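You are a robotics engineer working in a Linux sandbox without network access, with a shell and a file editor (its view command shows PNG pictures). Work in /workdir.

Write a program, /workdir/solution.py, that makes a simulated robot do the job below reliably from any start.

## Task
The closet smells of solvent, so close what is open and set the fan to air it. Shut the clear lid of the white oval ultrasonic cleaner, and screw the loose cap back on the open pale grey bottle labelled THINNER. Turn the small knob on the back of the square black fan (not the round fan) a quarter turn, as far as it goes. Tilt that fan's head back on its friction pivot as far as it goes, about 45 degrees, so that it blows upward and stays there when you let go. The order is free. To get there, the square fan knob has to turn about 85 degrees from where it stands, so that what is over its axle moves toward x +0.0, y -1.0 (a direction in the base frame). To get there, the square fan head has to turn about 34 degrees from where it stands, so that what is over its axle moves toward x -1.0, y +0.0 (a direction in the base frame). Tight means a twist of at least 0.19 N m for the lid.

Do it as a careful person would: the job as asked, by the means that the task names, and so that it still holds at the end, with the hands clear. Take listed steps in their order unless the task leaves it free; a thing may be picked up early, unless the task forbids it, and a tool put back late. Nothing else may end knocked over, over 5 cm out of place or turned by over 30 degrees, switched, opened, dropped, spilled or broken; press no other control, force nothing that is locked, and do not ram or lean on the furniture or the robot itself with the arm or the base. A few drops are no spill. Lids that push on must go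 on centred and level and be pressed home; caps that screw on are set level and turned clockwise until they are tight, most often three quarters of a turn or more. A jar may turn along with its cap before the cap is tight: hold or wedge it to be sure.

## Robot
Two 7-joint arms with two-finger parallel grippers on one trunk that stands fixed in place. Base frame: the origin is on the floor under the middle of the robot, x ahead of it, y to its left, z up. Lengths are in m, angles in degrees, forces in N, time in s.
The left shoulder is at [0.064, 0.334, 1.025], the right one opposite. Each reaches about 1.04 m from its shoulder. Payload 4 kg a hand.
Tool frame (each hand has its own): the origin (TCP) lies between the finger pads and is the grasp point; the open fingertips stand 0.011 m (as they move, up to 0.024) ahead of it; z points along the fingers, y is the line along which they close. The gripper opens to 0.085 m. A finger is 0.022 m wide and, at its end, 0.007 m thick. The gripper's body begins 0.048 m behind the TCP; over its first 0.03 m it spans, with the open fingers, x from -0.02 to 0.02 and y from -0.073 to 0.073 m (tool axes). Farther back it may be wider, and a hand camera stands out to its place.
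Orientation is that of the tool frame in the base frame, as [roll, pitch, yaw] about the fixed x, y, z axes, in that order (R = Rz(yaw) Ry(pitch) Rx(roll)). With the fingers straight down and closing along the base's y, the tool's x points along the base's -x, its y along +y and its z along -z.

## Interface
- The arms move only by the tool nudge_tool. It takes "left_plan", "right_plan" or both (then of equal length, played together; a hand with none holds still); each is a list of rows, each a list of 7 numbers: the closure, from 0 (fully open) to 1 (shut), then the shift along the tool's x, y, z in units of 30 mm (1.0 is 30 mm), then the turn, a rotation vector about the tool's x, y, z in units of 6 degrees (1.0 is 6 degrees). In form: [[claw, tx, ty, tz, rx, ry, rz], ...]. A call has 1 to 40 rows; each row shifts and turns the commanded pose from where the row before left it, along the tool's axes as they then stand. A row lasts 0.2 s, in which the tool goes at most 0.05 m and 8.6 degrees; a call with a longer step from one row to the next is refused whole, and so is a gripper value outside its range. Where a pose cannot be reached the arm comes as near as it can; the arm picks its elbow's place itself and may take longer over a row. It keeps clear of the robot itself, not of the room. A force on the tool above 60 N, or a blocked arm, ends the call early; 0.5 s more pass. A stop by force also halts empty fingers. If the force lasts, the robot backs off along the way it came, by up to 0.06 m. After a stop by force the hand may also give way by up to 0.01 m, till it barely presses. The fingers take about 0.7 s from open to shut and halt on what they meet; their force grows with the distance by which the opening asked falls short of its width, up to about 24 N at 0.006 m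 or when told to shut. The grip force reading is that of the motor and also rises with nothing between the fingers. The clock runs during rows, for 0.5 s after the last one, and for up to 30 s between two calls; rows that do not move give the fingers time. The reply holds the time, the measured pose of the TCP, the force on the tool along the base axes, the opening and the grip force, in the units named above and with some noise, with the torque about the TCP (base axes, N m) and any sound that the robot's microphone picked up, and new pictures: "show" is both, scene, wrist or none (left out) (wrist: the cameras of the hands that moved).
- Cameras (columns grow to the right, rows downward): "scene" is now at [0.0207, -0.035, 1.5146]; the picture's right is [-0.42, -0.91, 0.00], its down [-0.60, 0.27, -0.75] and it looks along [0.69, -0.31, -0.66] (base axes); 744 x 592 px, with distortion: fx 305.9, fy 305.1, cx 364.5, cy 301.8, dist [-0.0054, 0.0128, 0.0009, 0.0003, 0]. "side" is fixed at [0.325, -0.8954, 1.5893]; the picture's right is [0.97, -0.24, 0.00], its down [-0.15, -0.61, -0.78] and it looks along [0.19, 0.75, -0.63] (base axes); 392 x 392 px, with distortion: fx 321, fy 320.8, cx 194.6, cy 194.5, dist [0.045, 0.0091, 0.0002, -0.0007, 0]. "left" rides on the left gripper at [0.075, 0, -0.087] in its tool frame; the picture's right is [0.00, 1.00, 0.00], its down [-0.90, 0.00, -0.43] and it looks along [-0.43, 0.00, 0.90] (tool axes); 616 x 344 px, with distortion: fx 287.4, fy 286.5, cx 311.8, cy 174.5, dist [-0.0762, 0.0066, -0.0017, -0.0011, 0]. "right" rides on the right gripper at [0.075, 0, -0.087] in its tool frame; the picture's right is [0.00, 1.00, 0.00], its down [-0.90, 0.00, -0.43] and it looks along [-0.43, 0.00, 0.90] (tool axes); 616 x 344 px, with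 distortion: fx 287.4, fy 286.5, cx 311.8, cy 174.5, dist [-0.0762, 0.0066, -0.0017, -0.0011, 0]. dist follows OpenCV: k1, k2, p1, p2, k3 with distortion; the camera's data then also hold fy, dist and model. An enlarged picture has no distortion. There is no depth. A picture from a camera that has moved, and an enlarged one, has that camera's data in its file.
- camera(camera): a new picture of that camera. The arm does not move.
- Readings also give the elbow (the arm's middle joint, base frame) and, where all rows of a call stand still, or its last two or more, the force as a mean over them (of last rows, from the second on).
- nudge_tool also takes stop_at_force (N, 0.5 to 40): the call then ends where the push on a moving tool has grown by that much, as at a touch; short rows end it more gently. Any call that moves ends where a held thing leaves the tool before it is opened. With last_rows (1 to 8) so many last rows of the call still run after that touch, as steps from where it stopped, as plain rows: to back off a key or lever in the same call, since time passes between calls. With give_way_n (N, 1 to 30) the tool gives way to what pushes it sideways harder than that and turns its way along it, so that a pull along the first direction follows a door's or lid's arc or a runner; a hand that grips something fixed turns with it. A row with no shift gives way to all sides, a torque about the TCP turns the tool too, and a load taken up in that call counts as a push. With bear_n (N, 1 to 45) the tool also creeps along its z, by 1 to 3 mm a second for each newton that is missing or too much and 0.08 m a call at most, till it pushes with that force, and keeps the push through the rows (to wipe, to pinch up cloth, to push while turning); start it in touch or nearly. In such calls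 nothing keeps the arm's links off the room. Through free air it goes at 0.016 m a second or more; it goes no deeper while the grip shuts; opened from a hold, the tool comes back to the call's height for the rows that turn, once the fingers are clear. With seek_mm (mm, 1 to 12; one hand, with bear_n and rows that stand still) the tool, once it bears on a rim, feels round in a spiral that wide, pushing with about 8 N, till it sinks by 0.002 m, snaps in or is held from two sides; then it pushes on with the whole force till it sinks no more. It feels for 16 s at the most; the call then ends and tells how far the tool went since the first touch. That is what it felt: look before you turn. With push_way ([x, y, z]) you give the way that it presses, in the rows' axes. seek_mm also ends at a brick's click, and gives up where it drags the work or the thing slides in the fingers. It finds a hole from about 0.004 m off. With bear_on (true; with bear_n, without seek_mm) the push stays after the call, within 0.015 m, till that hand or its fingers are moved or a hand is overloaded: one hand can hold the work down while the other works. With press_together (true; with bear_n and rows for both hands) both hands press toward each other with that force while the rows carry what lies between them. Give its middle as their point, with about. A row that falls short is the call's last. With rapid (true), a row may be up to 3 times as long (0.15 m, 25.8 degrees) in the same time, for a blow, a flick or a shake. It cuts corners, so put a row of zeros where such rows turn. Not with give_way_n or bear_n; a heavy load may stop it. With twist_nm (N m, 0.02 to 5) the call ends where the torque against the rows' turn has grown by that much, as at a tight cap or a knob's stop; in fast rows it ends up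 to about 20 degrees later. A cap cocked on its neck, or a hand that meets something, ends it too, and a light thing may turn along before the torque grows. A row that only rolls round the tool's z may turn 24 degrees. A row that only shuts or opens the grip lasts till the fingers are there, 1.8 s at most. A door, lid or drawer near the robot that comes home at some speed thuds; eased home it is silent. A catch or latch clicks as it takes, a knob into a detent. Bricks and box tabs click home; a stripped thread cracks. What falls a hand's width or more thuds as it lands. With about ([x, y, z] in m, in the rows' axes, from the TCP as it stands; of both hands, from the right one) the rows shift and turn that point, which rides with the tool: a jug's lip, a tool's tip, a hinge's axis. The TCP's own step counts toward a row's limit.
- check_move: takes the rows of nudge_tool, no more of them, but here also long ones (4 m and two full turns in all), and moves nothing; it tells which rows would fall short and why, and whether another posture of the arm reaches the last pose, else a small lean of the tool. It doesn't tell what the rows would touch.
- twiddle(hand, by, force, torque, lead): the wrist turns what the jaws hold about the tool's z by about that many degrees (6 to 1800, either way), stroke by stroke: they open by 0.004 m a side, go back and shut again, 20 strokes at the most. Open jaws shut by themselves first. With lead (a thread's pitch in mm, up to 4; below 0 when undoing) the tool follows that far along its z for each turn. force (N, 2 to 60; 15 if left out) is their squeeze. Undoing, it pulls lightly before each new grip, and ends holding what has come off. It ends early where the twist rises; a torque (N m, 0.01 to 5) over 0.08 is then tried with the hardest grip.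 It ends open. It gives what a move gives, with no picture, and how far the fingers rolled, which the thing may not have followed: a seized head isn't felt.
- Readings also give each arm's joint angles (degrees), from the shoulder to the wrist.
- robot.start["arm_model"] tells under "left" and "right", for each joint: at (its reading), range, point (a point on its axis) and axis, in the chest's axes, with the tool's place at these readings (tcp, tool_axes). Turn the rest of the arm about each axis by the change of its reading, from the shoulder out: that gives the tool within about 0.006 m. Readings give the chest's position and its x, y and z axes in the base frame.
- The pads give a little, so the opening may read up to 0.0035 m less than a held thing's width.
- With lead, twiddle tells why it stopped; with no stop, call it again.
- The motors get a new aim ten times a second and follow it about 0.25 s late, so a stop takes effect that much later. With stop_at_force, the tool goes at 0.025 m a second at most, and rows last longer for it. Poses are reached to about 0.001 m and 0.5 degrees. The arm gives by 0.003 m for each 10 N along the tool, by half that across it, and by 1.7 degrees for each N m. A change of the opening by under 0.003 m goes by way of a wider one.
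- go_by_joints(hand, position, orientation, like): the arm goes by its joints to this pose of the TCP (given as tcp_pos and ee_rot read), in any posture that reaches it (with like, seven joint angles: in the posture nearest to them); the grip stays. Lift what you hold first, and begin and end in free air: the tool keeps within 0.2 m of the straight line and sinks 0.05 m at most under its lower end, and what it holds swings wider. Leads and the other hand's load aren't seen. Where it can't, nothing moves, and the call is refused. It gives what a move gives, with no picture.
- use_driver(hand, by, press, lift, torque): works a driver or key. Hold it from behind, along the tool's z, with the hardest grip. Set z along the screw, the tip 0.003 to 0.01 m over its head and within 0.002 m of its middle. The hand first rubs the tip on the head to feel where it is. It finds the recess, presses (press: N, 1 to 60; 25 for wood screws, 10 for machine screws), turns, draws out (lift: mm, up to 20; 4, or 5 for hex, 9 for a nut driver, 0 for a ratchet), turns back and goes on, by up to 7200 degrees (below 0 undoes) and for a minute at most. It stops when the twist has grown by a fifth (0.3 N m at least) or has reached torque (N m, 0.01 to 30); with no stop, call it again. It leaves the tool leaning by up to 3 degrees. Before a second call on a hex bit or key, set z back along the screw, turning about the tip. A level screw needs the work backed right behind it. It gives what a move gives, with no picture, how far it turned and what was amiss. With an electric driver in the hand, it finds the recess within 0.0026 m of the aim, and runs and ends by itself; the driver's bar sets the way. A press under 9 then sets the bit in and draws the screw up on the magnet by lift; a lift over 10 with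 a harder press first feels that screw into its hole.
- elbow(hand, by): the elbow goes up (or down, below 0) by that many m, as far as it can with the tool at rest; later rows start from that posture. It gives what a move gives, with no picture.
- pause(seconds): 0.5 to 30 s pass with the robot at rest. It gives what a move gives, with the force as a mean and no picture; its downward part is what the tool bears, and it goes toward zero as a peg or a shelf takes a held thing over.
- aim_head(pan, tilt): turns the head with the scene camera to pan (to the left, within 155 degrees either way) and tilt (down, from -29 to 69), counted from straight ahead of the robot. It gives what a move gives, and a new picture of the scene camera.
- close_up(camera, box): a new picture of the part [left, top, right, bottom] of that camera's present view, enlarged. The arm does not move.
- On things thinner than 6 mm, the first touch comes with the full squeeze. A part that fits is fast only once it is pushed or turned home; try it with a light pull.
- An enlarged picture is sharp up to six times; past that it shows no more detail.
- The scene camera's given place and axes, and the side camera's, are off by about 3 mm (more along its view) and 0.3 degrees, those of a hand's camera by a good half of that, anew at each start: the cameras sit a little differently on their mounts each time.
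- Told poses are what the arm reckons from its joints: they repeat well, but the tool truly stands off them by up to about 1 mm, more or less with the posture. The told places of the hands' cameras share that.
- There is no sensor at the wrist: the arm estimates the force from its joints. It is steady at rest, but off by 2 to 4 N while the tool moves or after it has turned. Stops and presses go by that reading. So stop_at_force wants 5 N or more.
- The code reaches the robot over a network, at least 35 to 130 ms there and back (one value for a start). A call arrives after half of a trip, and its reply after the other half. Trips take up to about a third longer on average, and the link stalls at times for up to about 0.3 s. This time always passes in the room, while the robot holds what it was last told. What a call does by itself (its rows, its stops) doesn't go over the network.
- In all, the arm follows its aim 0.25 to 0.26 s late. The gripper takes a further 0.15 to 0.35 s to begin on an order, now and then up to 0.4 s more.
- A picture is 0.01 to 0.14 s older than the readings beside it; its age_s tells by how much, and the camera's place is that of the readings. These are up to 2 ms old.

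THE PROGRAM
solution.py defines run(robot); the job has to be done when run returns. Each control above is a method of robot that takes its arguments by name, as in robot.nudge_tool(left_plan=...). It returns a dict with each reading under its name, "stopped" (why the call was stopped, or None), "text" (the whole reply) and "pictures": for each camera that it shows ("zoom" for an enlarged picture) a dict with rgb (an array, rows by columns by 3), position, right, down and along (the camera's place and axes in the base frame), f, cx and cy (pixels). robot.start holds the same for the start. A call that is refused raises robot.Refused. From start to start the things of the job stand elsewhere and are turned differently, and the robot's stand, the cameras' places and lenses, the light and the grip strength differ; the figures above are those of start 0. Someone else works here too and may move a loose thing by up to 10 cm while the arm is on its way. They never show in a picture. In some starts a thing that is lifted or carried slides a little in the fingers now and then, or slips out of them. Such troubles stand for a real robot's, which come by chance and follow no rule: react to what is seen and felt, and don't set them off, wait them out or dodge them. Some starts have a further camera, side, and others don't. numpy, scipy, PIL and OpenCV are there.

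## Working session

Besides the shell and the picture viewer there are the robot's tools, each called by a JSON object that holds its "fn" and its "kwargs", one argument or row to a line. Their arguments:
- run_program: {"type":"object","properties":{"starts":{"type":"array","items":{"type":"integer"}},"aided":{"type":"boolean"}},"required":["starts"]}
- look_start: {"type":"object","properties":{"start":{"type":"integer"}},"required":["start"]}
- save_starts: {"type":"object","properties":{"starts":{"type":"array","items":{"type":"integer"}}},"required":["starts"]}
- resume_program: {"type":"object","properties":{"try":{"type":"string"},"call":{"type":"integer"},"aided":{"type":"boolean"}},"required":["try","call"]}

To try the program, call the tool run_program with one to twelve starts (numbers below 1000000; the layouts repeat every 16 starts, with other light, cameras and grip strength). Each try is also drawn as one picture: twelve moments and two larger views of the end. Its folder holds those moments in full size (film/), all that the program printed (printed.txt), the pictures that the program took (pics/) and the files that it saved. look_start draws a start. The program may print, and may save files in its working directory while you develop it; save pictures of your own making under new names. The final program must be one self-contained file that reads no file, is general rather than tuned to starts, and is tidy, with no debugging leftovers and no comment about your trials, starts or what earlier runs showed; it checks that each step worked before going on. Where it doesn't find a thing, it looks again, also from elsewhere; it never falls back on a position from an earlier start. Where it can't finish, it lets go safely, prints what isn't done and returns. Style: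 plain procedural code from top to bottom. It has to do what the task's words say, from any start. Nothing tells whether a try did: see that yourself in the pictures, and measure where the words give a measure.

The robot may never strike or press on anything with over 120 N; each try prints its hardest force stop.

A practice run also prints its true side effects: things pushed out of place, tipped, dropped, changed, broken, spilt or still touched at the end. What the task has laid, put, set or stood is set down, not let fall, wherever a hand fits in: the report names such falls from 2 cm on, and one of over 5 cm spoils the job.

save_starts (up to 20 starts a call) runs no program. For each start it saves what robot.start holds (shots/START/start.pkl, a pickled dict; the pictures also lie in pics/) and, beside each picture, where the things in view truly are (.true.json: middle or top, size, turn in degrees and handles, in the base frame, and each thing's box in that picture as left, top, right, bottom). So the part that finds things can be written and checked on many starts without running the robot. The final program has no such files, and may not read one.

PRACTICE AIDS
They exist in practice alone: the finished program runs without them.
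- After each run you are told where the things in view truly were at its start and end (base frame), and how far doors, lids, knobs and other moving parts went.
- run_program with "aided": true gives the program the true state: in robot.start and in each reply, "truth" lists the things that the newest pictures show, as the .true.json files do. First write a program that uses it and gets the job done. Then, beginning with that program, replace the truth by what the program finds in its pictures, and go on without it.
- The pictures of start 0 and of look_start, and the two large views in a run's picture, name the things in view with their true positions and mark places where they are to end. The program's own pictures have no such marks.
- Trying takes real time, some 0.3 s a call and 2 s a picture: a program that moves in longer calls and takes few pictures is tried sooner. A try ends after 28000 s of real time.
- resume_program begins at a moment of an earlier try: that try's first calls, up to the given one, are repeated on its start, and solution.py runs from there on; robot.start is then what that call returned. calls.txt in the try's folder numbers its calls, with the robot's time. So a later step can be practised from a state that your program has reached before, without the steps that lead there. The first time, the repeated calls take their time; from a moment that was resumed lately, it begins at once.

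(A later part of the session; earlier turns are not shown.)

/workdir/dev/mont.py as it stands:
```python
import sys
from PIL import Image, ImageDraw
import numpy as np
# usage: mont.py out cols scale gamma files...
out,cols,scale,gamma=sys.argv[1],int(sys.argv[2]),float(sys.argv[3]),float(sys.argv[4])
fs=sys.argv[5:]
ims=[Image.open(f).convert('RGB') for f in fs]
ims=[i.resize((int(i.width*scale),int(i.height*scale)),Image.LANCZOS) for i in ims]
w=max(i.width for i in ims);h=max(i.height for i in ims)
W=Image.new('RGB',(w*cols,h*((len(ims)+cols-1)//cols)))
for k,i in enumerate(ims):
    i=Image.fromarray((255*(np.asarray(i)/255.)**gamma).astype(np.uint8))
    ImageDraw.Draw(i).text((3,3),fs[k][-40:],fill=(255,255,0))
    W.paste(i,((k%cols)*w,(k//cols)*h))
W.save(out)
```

View /workdir/dev/a.png

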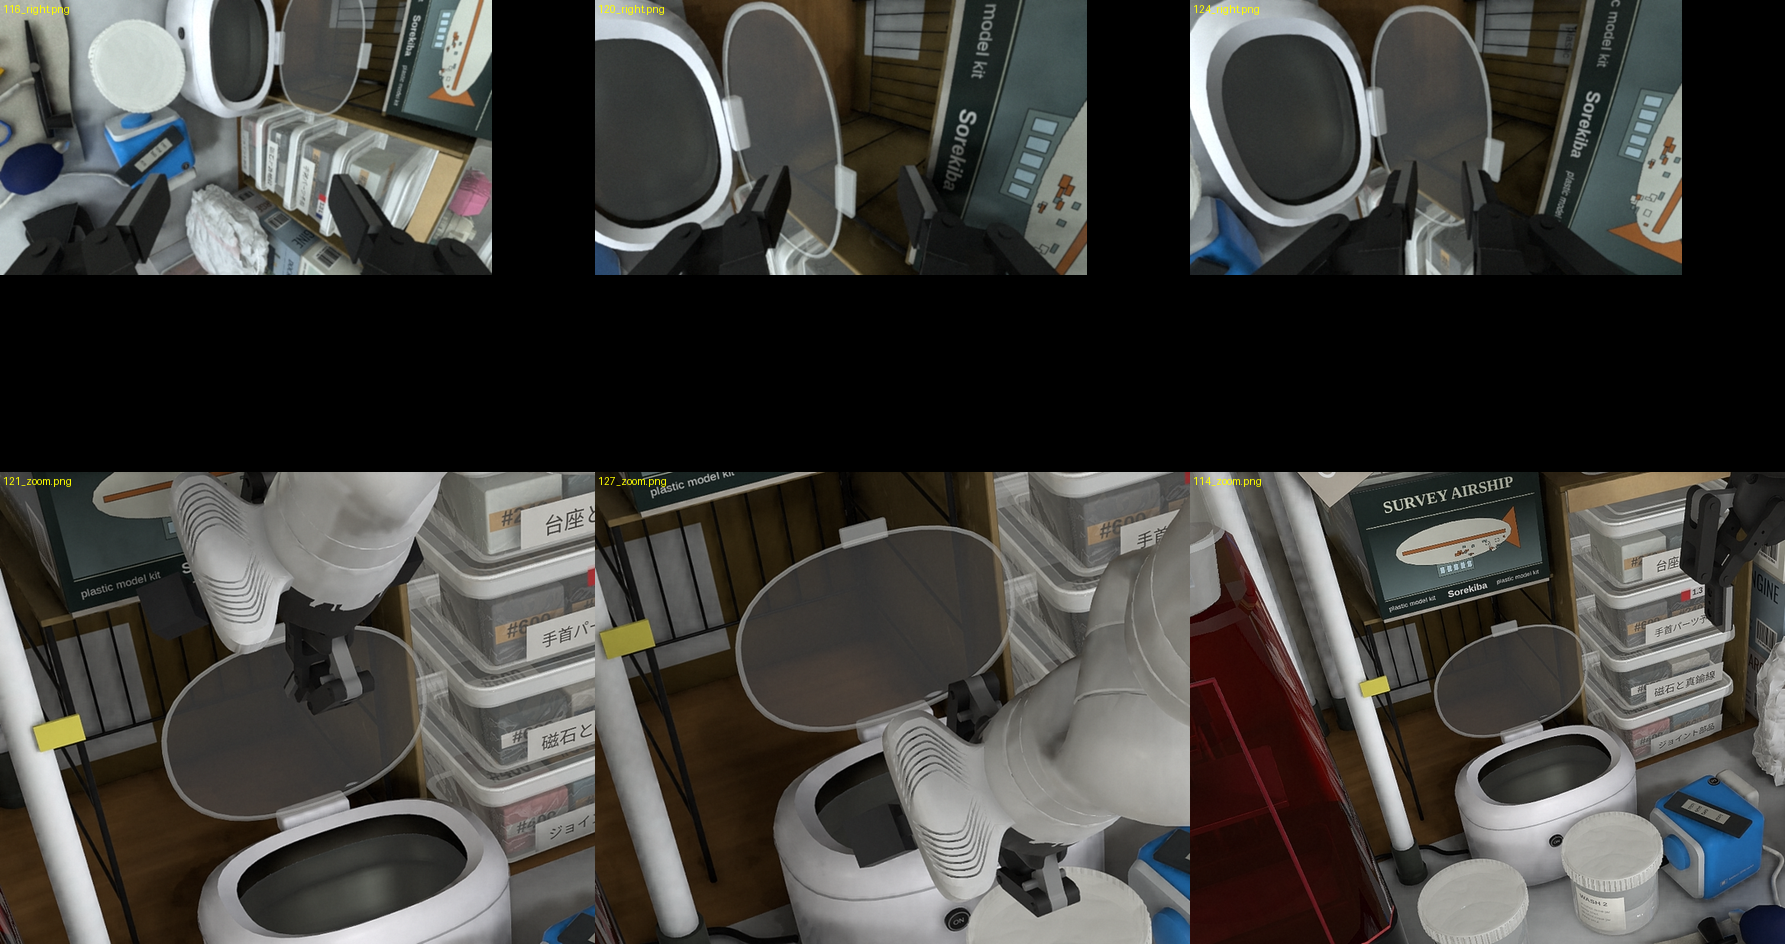

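```bash
cd /workdir; grep -l twiddle dev/*.py; ls runs/011_start2; cat runs/011_start2/pics/010_left.json; echo; cat runs/011_start2/pics/011_zoom.json; echo; cat runs/011_start2/pics/015_zoom.json; echo; python3 - <<'E'
import json
for t in json.load(open('shots/0/pics/000_scene.true.json')) if isinstance(json.load(open('shots/0/pics/000_scene.true.json')),list) else json.load(open('shots/0/pics/000_scene.true.json'))['things']:
    if any(k in t['name'] for k in ('lid','fan','thinner','cleaner','printer')): print(t)
E
grep -E "^(stroke|grip)" runs/011_start2/printed.txt | sed -n 4,30p | cut -c1-200
```

```text
calls.txt
film
film.png
pics
printed.txt
solution.py
{"position": [0.3274, 0.1047, 0.9203], "right": [0.3371, 0.9415, -0.0007], "down": [0.5982, -0.2136, 0.7724], "along": [0.7271, -0.2608, -0.6352], "f": 287.4, "cx": 311.8, "cy": 174.5, "fy": 286.5, "dist": [-0.0762, 0.0066, -0.0017, -0.0011, 0], "model": "radial", "age_s": 0.033}
{"position": [0.3275, 0.1048, 0.9203], "right": [0.3365, 0.9417, -0.0005], "down": [0.5979, -0.2132, 0.7727], "along": [0.7276, -0.2603, -0.6348], "f": 962.7, "cx": 313.8, "cy": 183.2, "age_s": 0.026}
{"position": [0.3468, 0.0982, 0.8755], "right": [0.3362, 0.9418, -0.0002], "down": [0.5966, -0.2128, 0.7738], "along": [0.7287, -0.2603, -0.6334], "f": 962.7, "cx": 313.8, "cy": 183.2, "age_s": 0.016}
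{'name': 'ultrasonic cleaner lid', 'centre': [0.868, -0.237, 0.99], 'handles': [[0.869, -0.237, 1.054]], 'moves': 'turns', 'axis': [0.0, 1.0, 0.0], 'pivot': [0.866, -0.237, 0.921], 'now': 94.0, 'shut_open': [0.0, 100.0], 'box': [288, 232, 338, 271]}
{'name': 'thinner bottle', 'centre': [0.546, 0.059, 0.894], 'size': [0.056, 0.056, 0.188], 'yaw': -95.0, 'tilt': 0, 'foot_top_z': [0.8, 0.988], 'box': [220, 348, 259, 407]}
{'name': 'square fan knob', 'centre': [0.487, -0.479, 0.936], 'handles': [[0.485, -0.479, 0.935]], 'moves': 'turns', 'axis': [0.99, 0.0, 0.14], 'pivot': [0.493, -0.479, 0.937], 'now': 0.0, 'shut_open': [0.0, 90.0], 'box': [436, 312, 444, 320]}
{'name': 'square fan head', 'centre': [0.522, -0.52, 0.895], 'handles': [[0.51, -0.52, 0.963]], 'moves': 'turns', 'axis': [0.0, -1.0, 0.0], 'pivot': [0.52, -0.52, 0.895], 'now': 8.0, 'shut_open': [-30.0, 45.0], 'box': [420, 291, 469, 337]}
{'name': 'tapered printer hood', 'centre': [0.706, 0.082, 1.104], 'size': [0.224, 0.201, 0.295], 'yaw': -91.0, 'tilt': 0, 'foot_top_z': [0.957, 1.252], 'box': [117, 194, 262, 358]}
{'name': 'wash jar lid', 'centre': [0.672, -0.103, 0.887], 'size': [0.103, 0.103, 0.017], 'yaw': -90.0, 'tilt': 0, 'foot_top_z': [0.878, 0.895], 'box': [272, 312, 310, 341]}
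{'name': 'tapered printer clean button', 'centre': [0.601, 0.053, 0.849], 'handles': [[0.6, 0.053, 0.849]], 'moves': 'slides', 'axis': [1.0, -0.02, 0.0], 'now': -0.0, 'shut_open': [0.0, 0.002]}
{'name': 'lid', 'centre': [0.45, 0.11, 0.811], 'size': [0.031, 0.031, 0.022], 'yaw': -90.0, 'tilt': 0, 'foot_top_z': [0.8, 0.822], 'box': [222, 429, 239, 447]}
{'name': 'tapered printer power button', 'centre': [0.603, 0.123, 0.849], 'handles': [[0.601, 0.123, 0.849]], 'moves': 'slides', 'axis': [1.0, -0.02, 0.0], 'now': -0.0, 'shut_open': [0.0, 0.002], 'box': [211, 377, 218, 382]}
{'name': 'tapered printer', 'centre': [0.706, 0.082, 1.015], 'size': [0.228, 0.205, 0.43], 'yaw': -91.0, 'tilt': 0, 'foot_top_z': [0.8, 1.23], 'box': [165, 298, 274, 392]}
grip 0 t 45.7 p [0.5422, 0.0249, 0.9992] r [179.8, 10.0, -165.1] F [0.3, -1.1, -0.6] M [0.16, 0.03, -0.11] w 0.0309 20.4 q [24.2, 35.3, -23.0, 69.5, 22.6, 73.2, 116.5] stop None []
stroke 0 t 47.5 p [0.5423, 0.0259, 0.9985] r [179.9, 10.0, 150.2] F [-2.5, -1.8, 4.1] M [0.2, -0.06, 0.12] w 0.0309 21.0 q [12.1, 35.3, -37.0, 74.0, 24.5, 67.9, 160.2] stop None []
grip 0.04 t 49.1 p [0.5423, 0.026, 0.9985] r [179.9, 10.0, 150.2] F [-1.0, -1.9, -0.6] M [0.04, -0.02, 0.06] w 0.0399 0.1 q [12.1, 35.4, -37.0, 74.0, 24.5, 67.9, 160.2] stop None []
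grip 0 t 52.5 p [0.5423, 0.0241, 0.9955] r [-179.7, 9.8, -165.1] F [0.5, 0.9, -0.9] M [-0.01, 0.12, 0.07] w 0.0304 20.7 q [23.5, 35.4, -23.8, 70.2, 22.8, 72.3, 116.3] stop None []
stroke 1 t 54.2 p [0.5416, 0.0258, 0.9951] r [179.9, 10.0, 149.7] F [-1.1, -1.3, 3.2] M [-0.05, -0.11, 0.03] w 0.0304 20.5 q [11.7, 35.7, -37.8, 74.4, 25.1, 67.6, 160.2] stop None []
grip 0.04 t 55.8 p [0.5416, 0.026, 0.9951] r [179.9, 10.0, 149.7] F [-0.2, -1.0, -0.7] M [-0.02, -0.04, 0.04] w 0.0397 0.1 q [11.6, 35.7, -37.8, 74.5, 25.0, 67.5, 160.3] stop None []
grip 0 t 58.8 p [0.5421, 0.0244, 0.9917] r [179.8, 9.9, -164.6] F [-0.9, -1.0, -1.1] M [0.14, -0.24, 0.05] w 0.0304 20.7 q [23.7, 35.9, -24.0, 70.2, 23.5, 72.5, 115.3] stop None []
stroke 2 t 60.7 p [0.542, 0.0258, 0.9912] r [179.9, 10.1, 149.7] F [-2.3, -1.6, 4.9] M [-0.01, -0.15, 0.03] w 0.0304 20.9 q [11.3, 35.9, -38.3, 75.1, 25.7, 66.8, 159.7] stop None []
grip 0.04 t 62.3 p [0.5419, 0.0258, 0.9911] r [179.9, 10.1, 149.6] F [0.1, -1.7, -0.5] M [0.04, 0.06, 0.1] w 0.0403 0.1 q [11.2, 35.9, -38.4, 75.1, 25.7, 66.9, 159.8] stop None []
grip 0 t 65.4 p [0.5424, 0.025, 0.987] r [-179.9, 9.9, -164.7] F [0.7, -1.9, 0.2] M [0.2, 0.14, 0.1] w 0.0304 21.1 q [23.1, 36.0, -24.6, 71.1, 23.8, 71.4, 115.1] stop None []
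stroke 3 t 67.3 p [0.5422, 0.0253, 0.9864] r [180.0, 10.2, 149.7] F [-0.8, -2.7, 4.2] M [0.34, 0.18, 0.07] w 0.0304 21.2 q [10.8, 36.3, -39.0, 75.7, 26.3, 66.1, 159.3] stop None []
grip 0.04 t 69.3 p [0.5422, 0.0255, 0.9864] r [-179.9, 10.1, 149.5] F [-0.5, -2.0, -0.4] M [0.14, 0.1, 0.16] w 0.0403 0.0 q [10.7, 36.4, -39.1, 75.6, 26.2, 66.2, 159.5] stop None []
grip 0 t 72.2 p [0.5422, 0.0256, 0.9828] r [-180.0, 10.2, -164.5] F [1.3, 0.0, -1.4] M [-0.36, 0.09, -0.01] w 0.0304 21.0 q [23.0, 36.1, -24.9, 71.8, 24.4, 70.8, 114.3] stop None []
stroke 4 t 73.3 p [0.542, 0.0252, 0.9826] r [179.9, 10.2, -179.8] F [-0.1, 0.0, 4.1] M [0.1, -0.1, 0.07] w 0.0304 21.0 q [19.2, 35.6, -29.5, 74.1, 25.6, 68.2, 128.6] stop None []
stroke 4 t 74.3 p [0.542, 0.0255, 0.9825] r [-180.0, 10.0, 164.7] F [1.3, 0.0, 3.1] M [0.15, -0.26, 0.06] w 0.0304 21.1 q [14.8, 35.8, -34.5, 75.4, 26.2, 66.5, 143.9] stop None []
stroke 4 t 75.4 p [0.5417, 0.0257, 0.9823] r [179.9, 10.2, 150.0] F [0.6, -0.6, 4.0] M [0.26, -0.08, -0.06] w 0.0304 20.5 q [10.7, 36.6, -39.3, 76.2, 26.9, 65.6, 158.4] stop None []
grip 0.04 t 77.0 p [0.5415, 0.0257, 0.9822] r [179.9, 10.1, 150.0] F [-0.9, -1.8, -2.2] M [0.07, -0.16, 0.01] w 0.0403 0.0 q [10.7, 36.6, -39.4, 76.2, 26.9, 65.7, 158.5] stop None []
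grip 0 t 79.9 p [0.5423, 0.0246, 0.9793] r [179.9, 9.5, -164.7] F [1.3, -0.7, -0.7] M [0.17, 0.0, 0.05] w 0.0304 21.1 q [22.6, 36.8, -25.5, 71.4, 24.5, 71.1, 114.5] stop None []
stroke 5 t 80.8 p [0.5412, 0.0248, 0.9811] r [179.7, 9.9, 179.7] F [-1.0, 0.1, 3.8] M [0.26, -0.01, 0.18] w 0.03 20.8 q [19.0, 36.0, -30.0, 73.9, 26.0, 68.5, 128.7] stop None []
stroke 5 t 81.8 p [0.5417, 0.0252, 0.9811] r [-179.9, 10.3, 165.4] F [-2.1, 0.4, 3.3] M [0.18, -0.08, 0.19] w 0.03 21.1 q [14.6, 35.8, -34.7, 75.9, 26.6, 66.0, 142.9] stop None []
stroke 5 t 82.8 p [0.5422, 0.0262, 0.981] r [-179.9, 10.1, 149.9] F [-2.0, -0.3, 4.2] M [0.26, -0.09, 0.46] w 0.0304 20.8 q [10.3, 36.8, -39.9, 76.3, 27.2, 65.6, 158.4] stop None []
grip 0.04 t 84.4 p [0.5418, 0.0264, 0.9811] r [180.0, 10.0, 150.2] F [-0.4, -1.5, -1.6] M [0.11, -0.22, 0.11] w 0.0403 0.0 q [10.4, 36.8, -39.8, 76.3, 27.3, 65.8, 158.1] stop None []
grip 0 t 87.3 p [0.5432, 0.0248, 0.9776] r [179.7, 9.8, -165.7] F [-0.8, -1.2, -0.8] M [0.28, -0.21, 0.05] w 0.0319 20.5 q [22.3, 36.9, -26.1, 71.7, 25.2, 70.8, 114.9] stop None []
stroke 6 t 88.2 p [0.5419, 0.0257, 0.981] r [-179.9, 10.4, -179.9] F [-0.2, -0.3, 2.0] M [0.48, -0.05, 0.06] w 0.03 20.3 q [18.5, 35.6, -30.5, 74.8, 26.3, 67.5, 128.1] stop None []
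grip 0.04 t 89.8 p [0.5418, 0.0258, 0.9809] r [180.0, 10.4, -179.8] F [0.1, -1.3, -2.4] M [0.17, -0.17, -0.16] w 0.0403 0.2 q [18.6, 35.7, -30.4, 74.7, 26.4, 67.6, 128.0] stop None []
grip 0.085 t 92.7 p [0.5428, 0.0249, 0.8761] r [-179.3, -75.2, 54.4] F [-0.7, 1.7, -4.1] M [0.09, -0.87, -0.48] w 0.0853 0.1 q [38.8, 57.5, 26.5, 128.5, -145.9, 89.7, 162.7] stop None []
grip 0.025 t 113.6 p [0.8168, -0.2864, 1.0542] r [135.1, 0.1, 90.4] F [-0.8, 4.0, -1.8] M [-0.44, -0.57, -0.68] w 0.0248 0.1 q [27.2, 39.1, 42.9, 74.1, -45.5, 34.3, 117.4] stop None []
```

```bash
cd /workdir/runs; python3 /workdir/dev/mont.py /workdir/dev/a.png 2 1 1 011_start{8,7,2,33}/pics/006_zoom.png;  python3 /workdir/dev/mont.py /workdir/dev/b.png 3 1 1 011_start7/pics/{008_left,011_zoom,015_zoom,018_zoom,022_zoom,024_zoom,030_right,034_zoom}.png 011_start8/pics/024_zoom.png 011_start2/pics/{018_zoom,022_zoom,034_zoom}.png
```

```text
Traceback (most recent call last):
  File "/workdir/dev/mont.py", line 7, in <module>
    ims=[Image.open(f).convert('RGB') for f in fs]
         ~~~~~~~~~~^^^
FileNotFoundError: [Errno 2] No such file or directory: '011_start33/pics/006_zoom.png'
Traceback (most recent call last):
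  File "/workdir/dev/mont.py", line 7, in <module>
    ims=[Image.open(f).convert('RGB') for f in fs]
         ~~~~~~~~~~^^^
FileNotFoundError: [Errno 2] No such file or directory: '011_start7/pics/011_zoom.png'
```

View /workdir/dev/a.png

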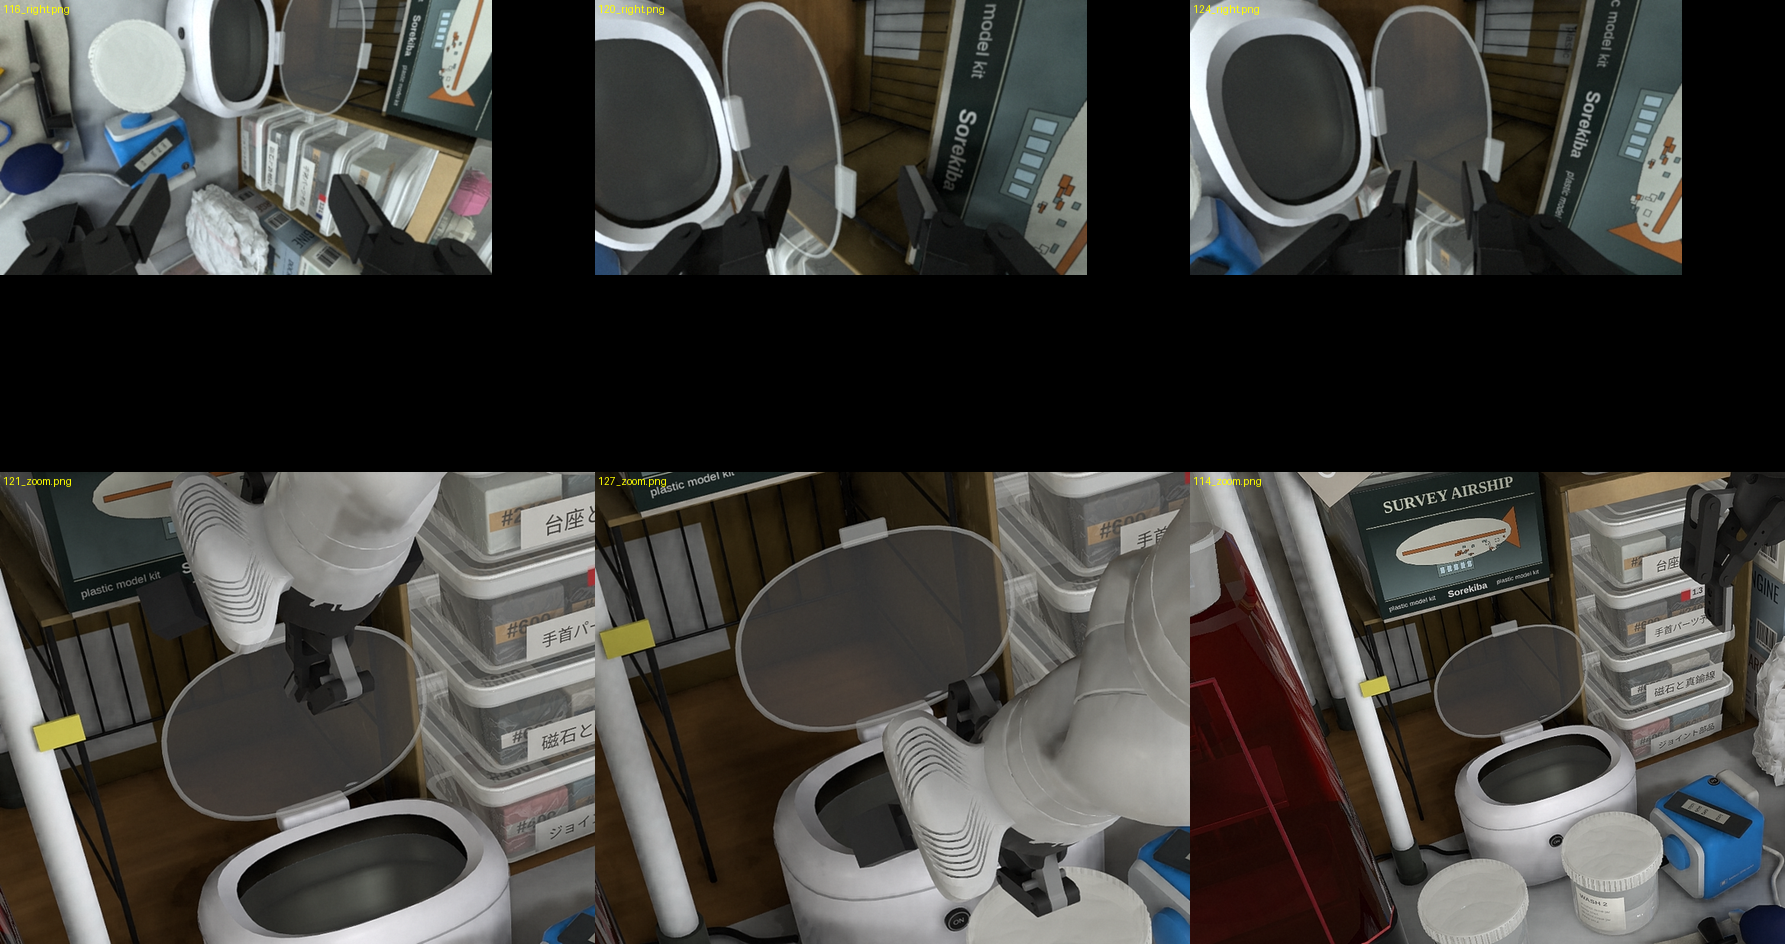

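View /workdir/dev/b.png

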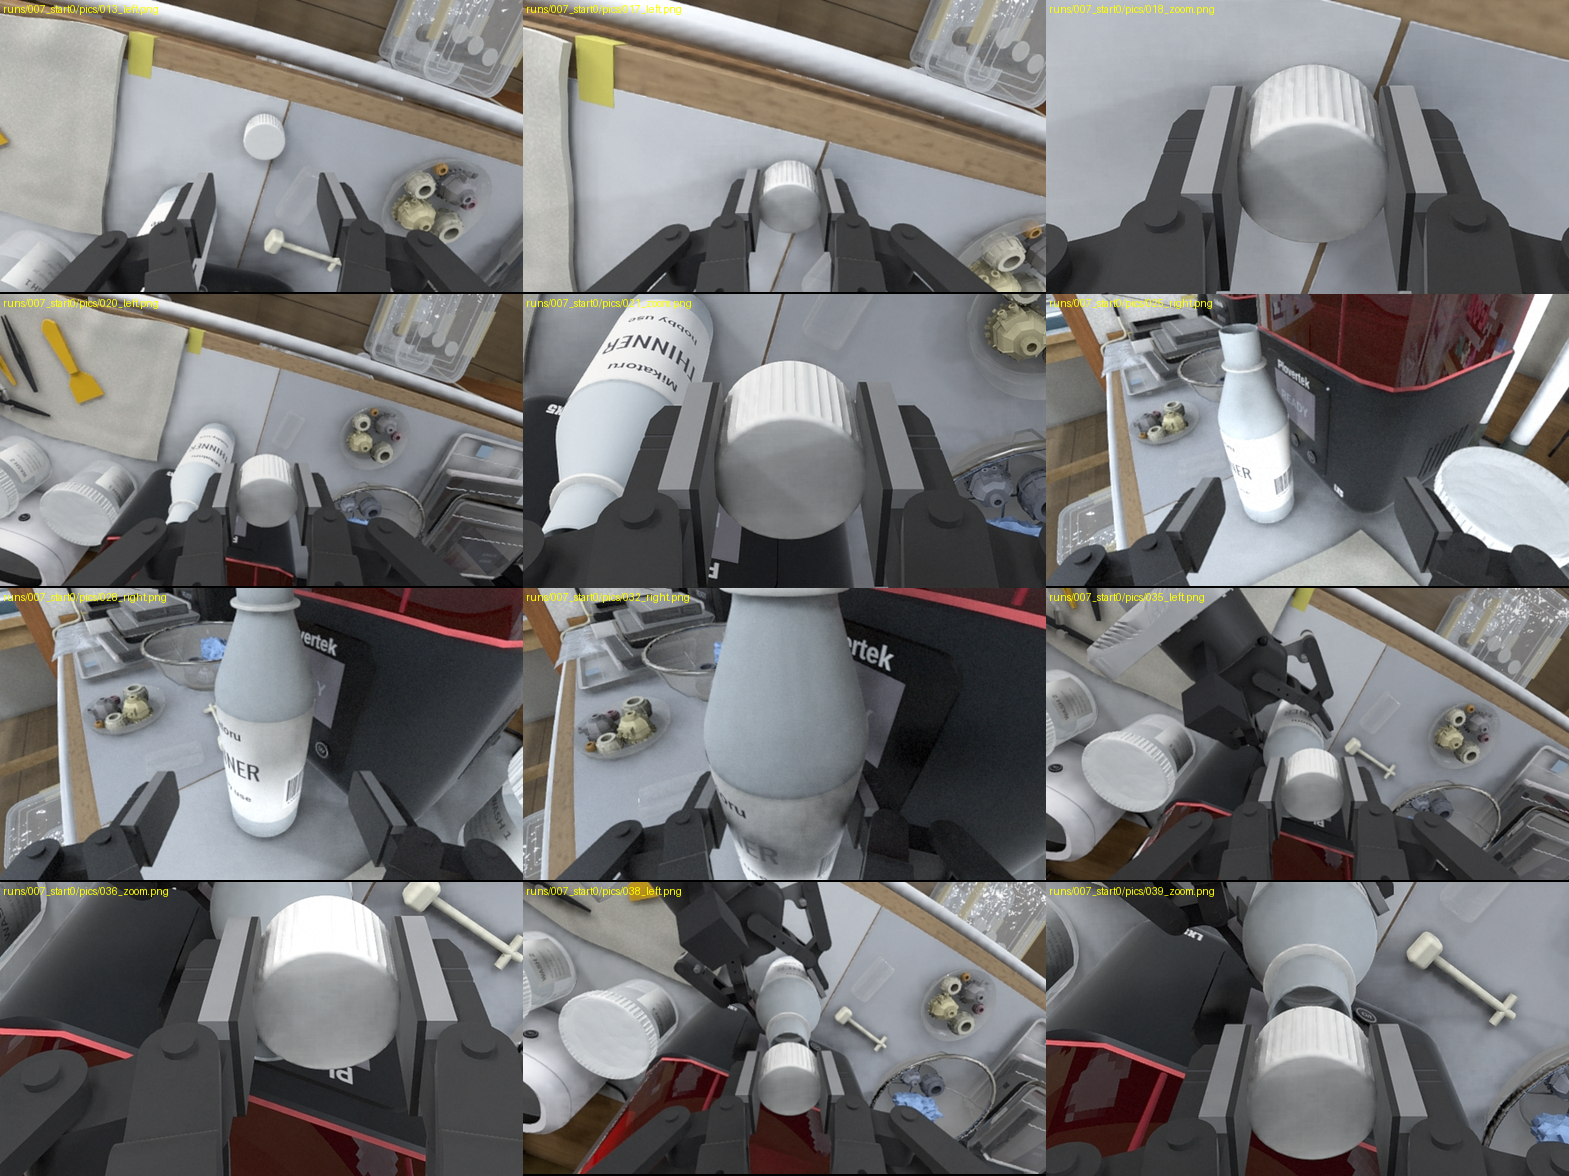

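```bash
cd /workdir/runs; for s in 7 2 33; do ls 011_start$s/pics | grep png | tr '\n' ' '; echo; done; python3 /workdir/dev/mont.py /workdir/dev/a.png 2 1 1 $(for s in 8 7 2 33; do ls 011_start$s/pics/*zoom.png | head -1; done);  python3 /workdir/dev/mont.py /workdir/dev/b.png 3 0.9 1 $(for s in 7 2; do ls 011_start$s/pics/*zoom.png | sed -n 2,7p; done)
```

```text
000_left.png 000_right.png 000_scene.png 000_side.png 005_scene.png 006_zoom.png 008_left.png 011_left.png 012_zoom.png 015_zoom.png 018_left.png 019_zoom.png 021_left.png 022_zoom.png 025_zoom.png 030_right.png 033_left.png 034_zoom.png 072_left.png 073_zoom.png 078_zoom.png 080_scene.png 081_zoom.png 082_zoom.png 083_zoom.png 084_zoom.png 086_right.png 090_right.png 091_zoom.png 095_right.png 097_right.png 098_zoom.png 100_right.png 103_right.png 105_zoom.png 107_right.png 108_zoom.png 118_zoom.png 121_zoom.png 123_right.png 134_right.png 136_zoom.png 
000_left.png 000_right.png 000_scene.png 000_side.png 005_scene.png 006_zoom.png 008_left.png 010_left.png 011_zoom.png 015_zoom.png 017_left.png 018_zoom.png 021_left.png 022_zoom.png 025_zoom.png 030_right.png 033_left.png 034_zoom.png 077_left.png 078_zoom.png 083_zoom.png 086_scene.png 087_zoom.png 088_zoom.png 089_zoom.png 090_zoom.png 092_right.png 096_right.png 097_zoom.png 100_right.png 103_right.png 104_zoom.png 106_right.png 108_right.png 111_zoom.png 113_right.png 114_zoom.png 124_zoom.png 126_zoom.png 128_right.png 139_right.png 141_zoom.png 
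000_left.png 000_right.png 000_scene.png 000_side.png 006_scene.png 007_zoom.png 
```

View /workdir/dev/a.png

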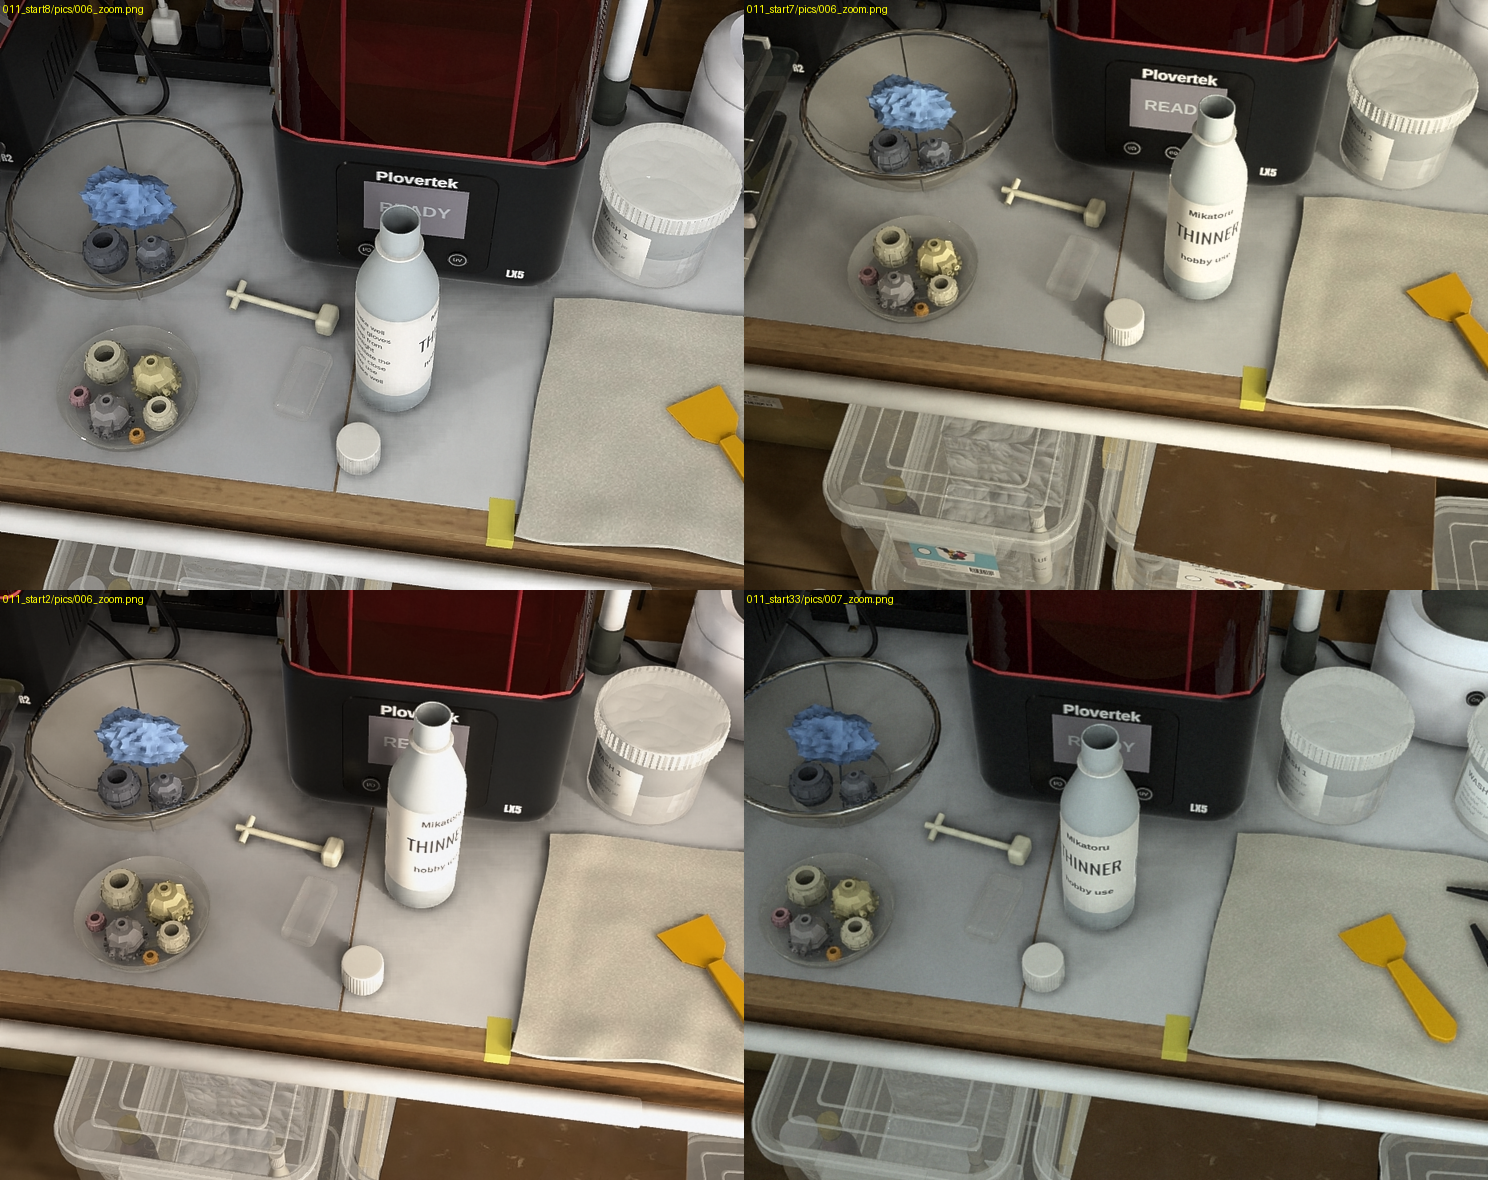

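View /workdir/dev/b.png

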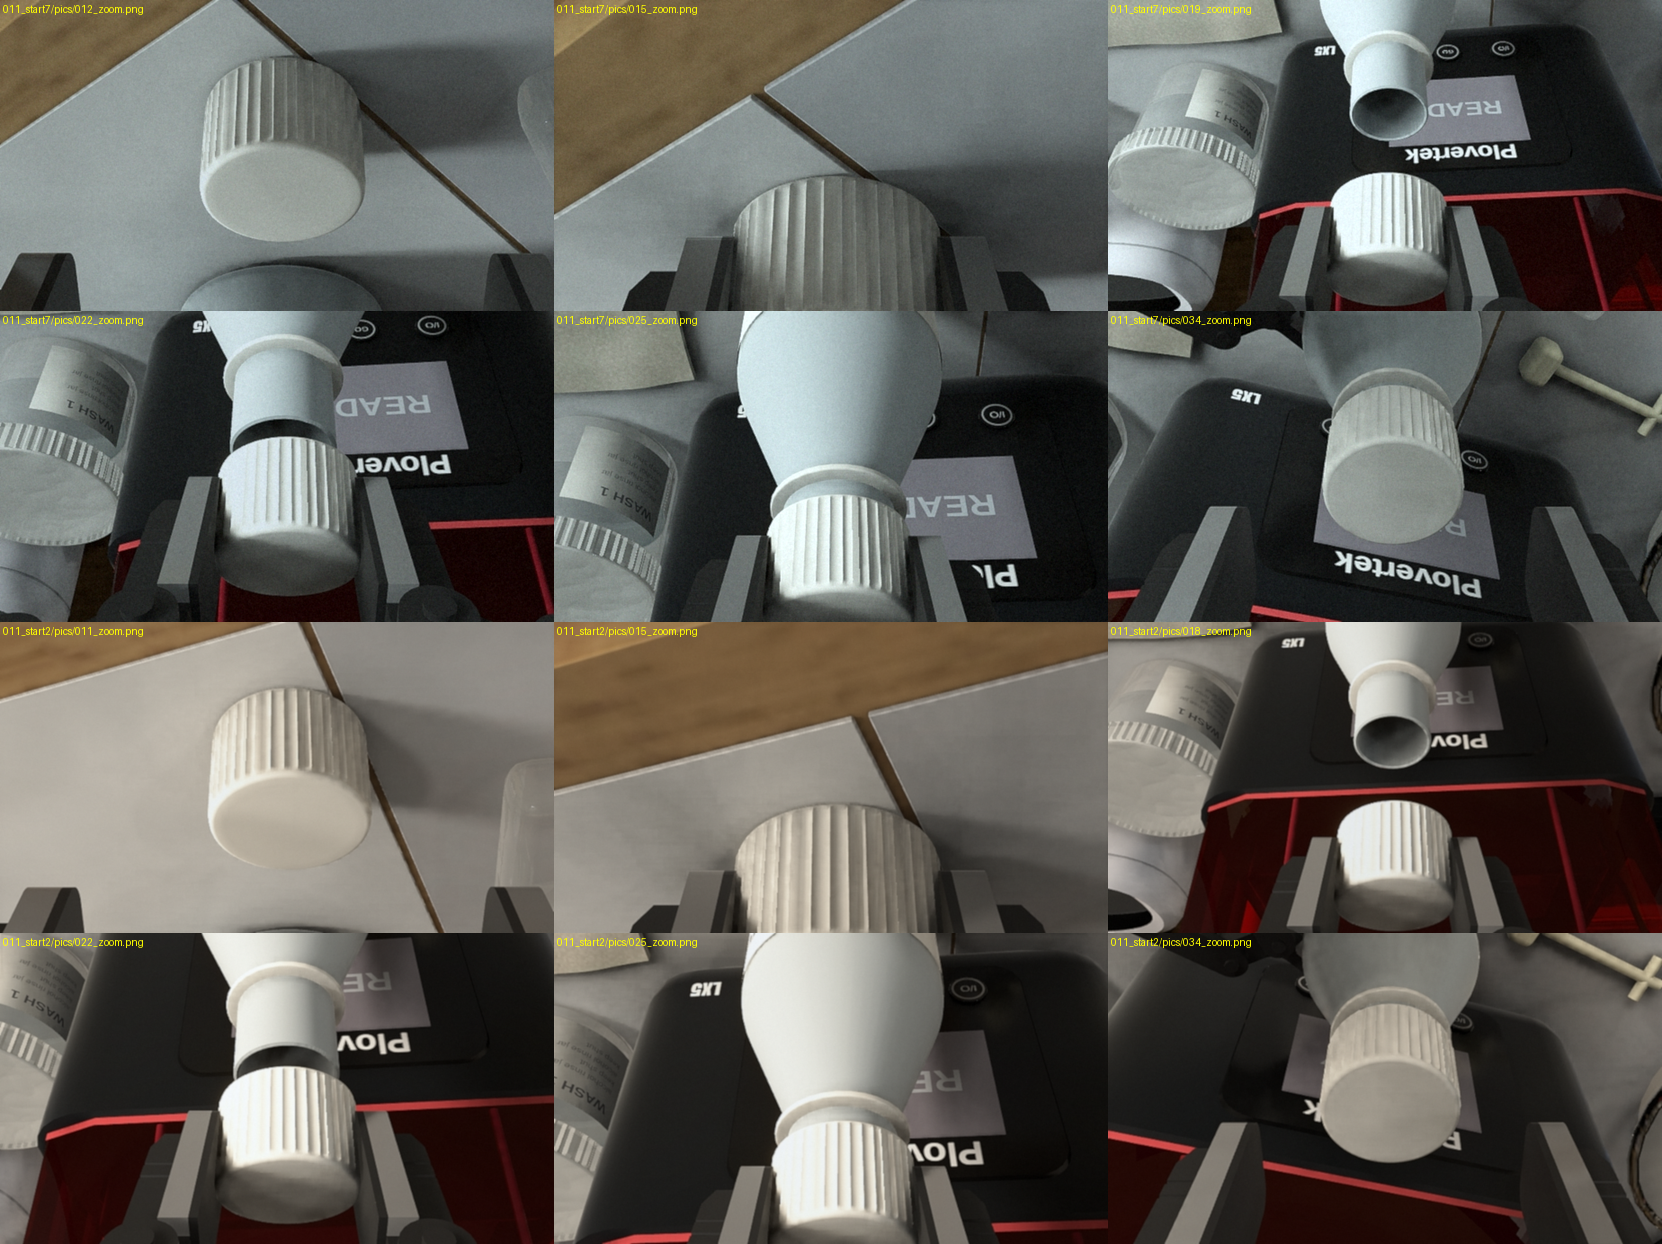

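```bash
cd /workdir/runs; python3 /workdir/dev/mont.py /workdir/dev/a.png 3 0.85 0.6 011_start7/pics/{081,082,083,121,136,105}_zoom.png;  python3 /workdir/dev/mont.py /workdir/dev/b.png 3 1 0.6 011_start7/pics/{107_right,108_zoom,118_zoom,123_right,134_right}.png 011_start2/pics/{113_right,114_zoom,124_zoom}.png 011_start8/pics/138_zoom.png
```

```text
(no output)
```

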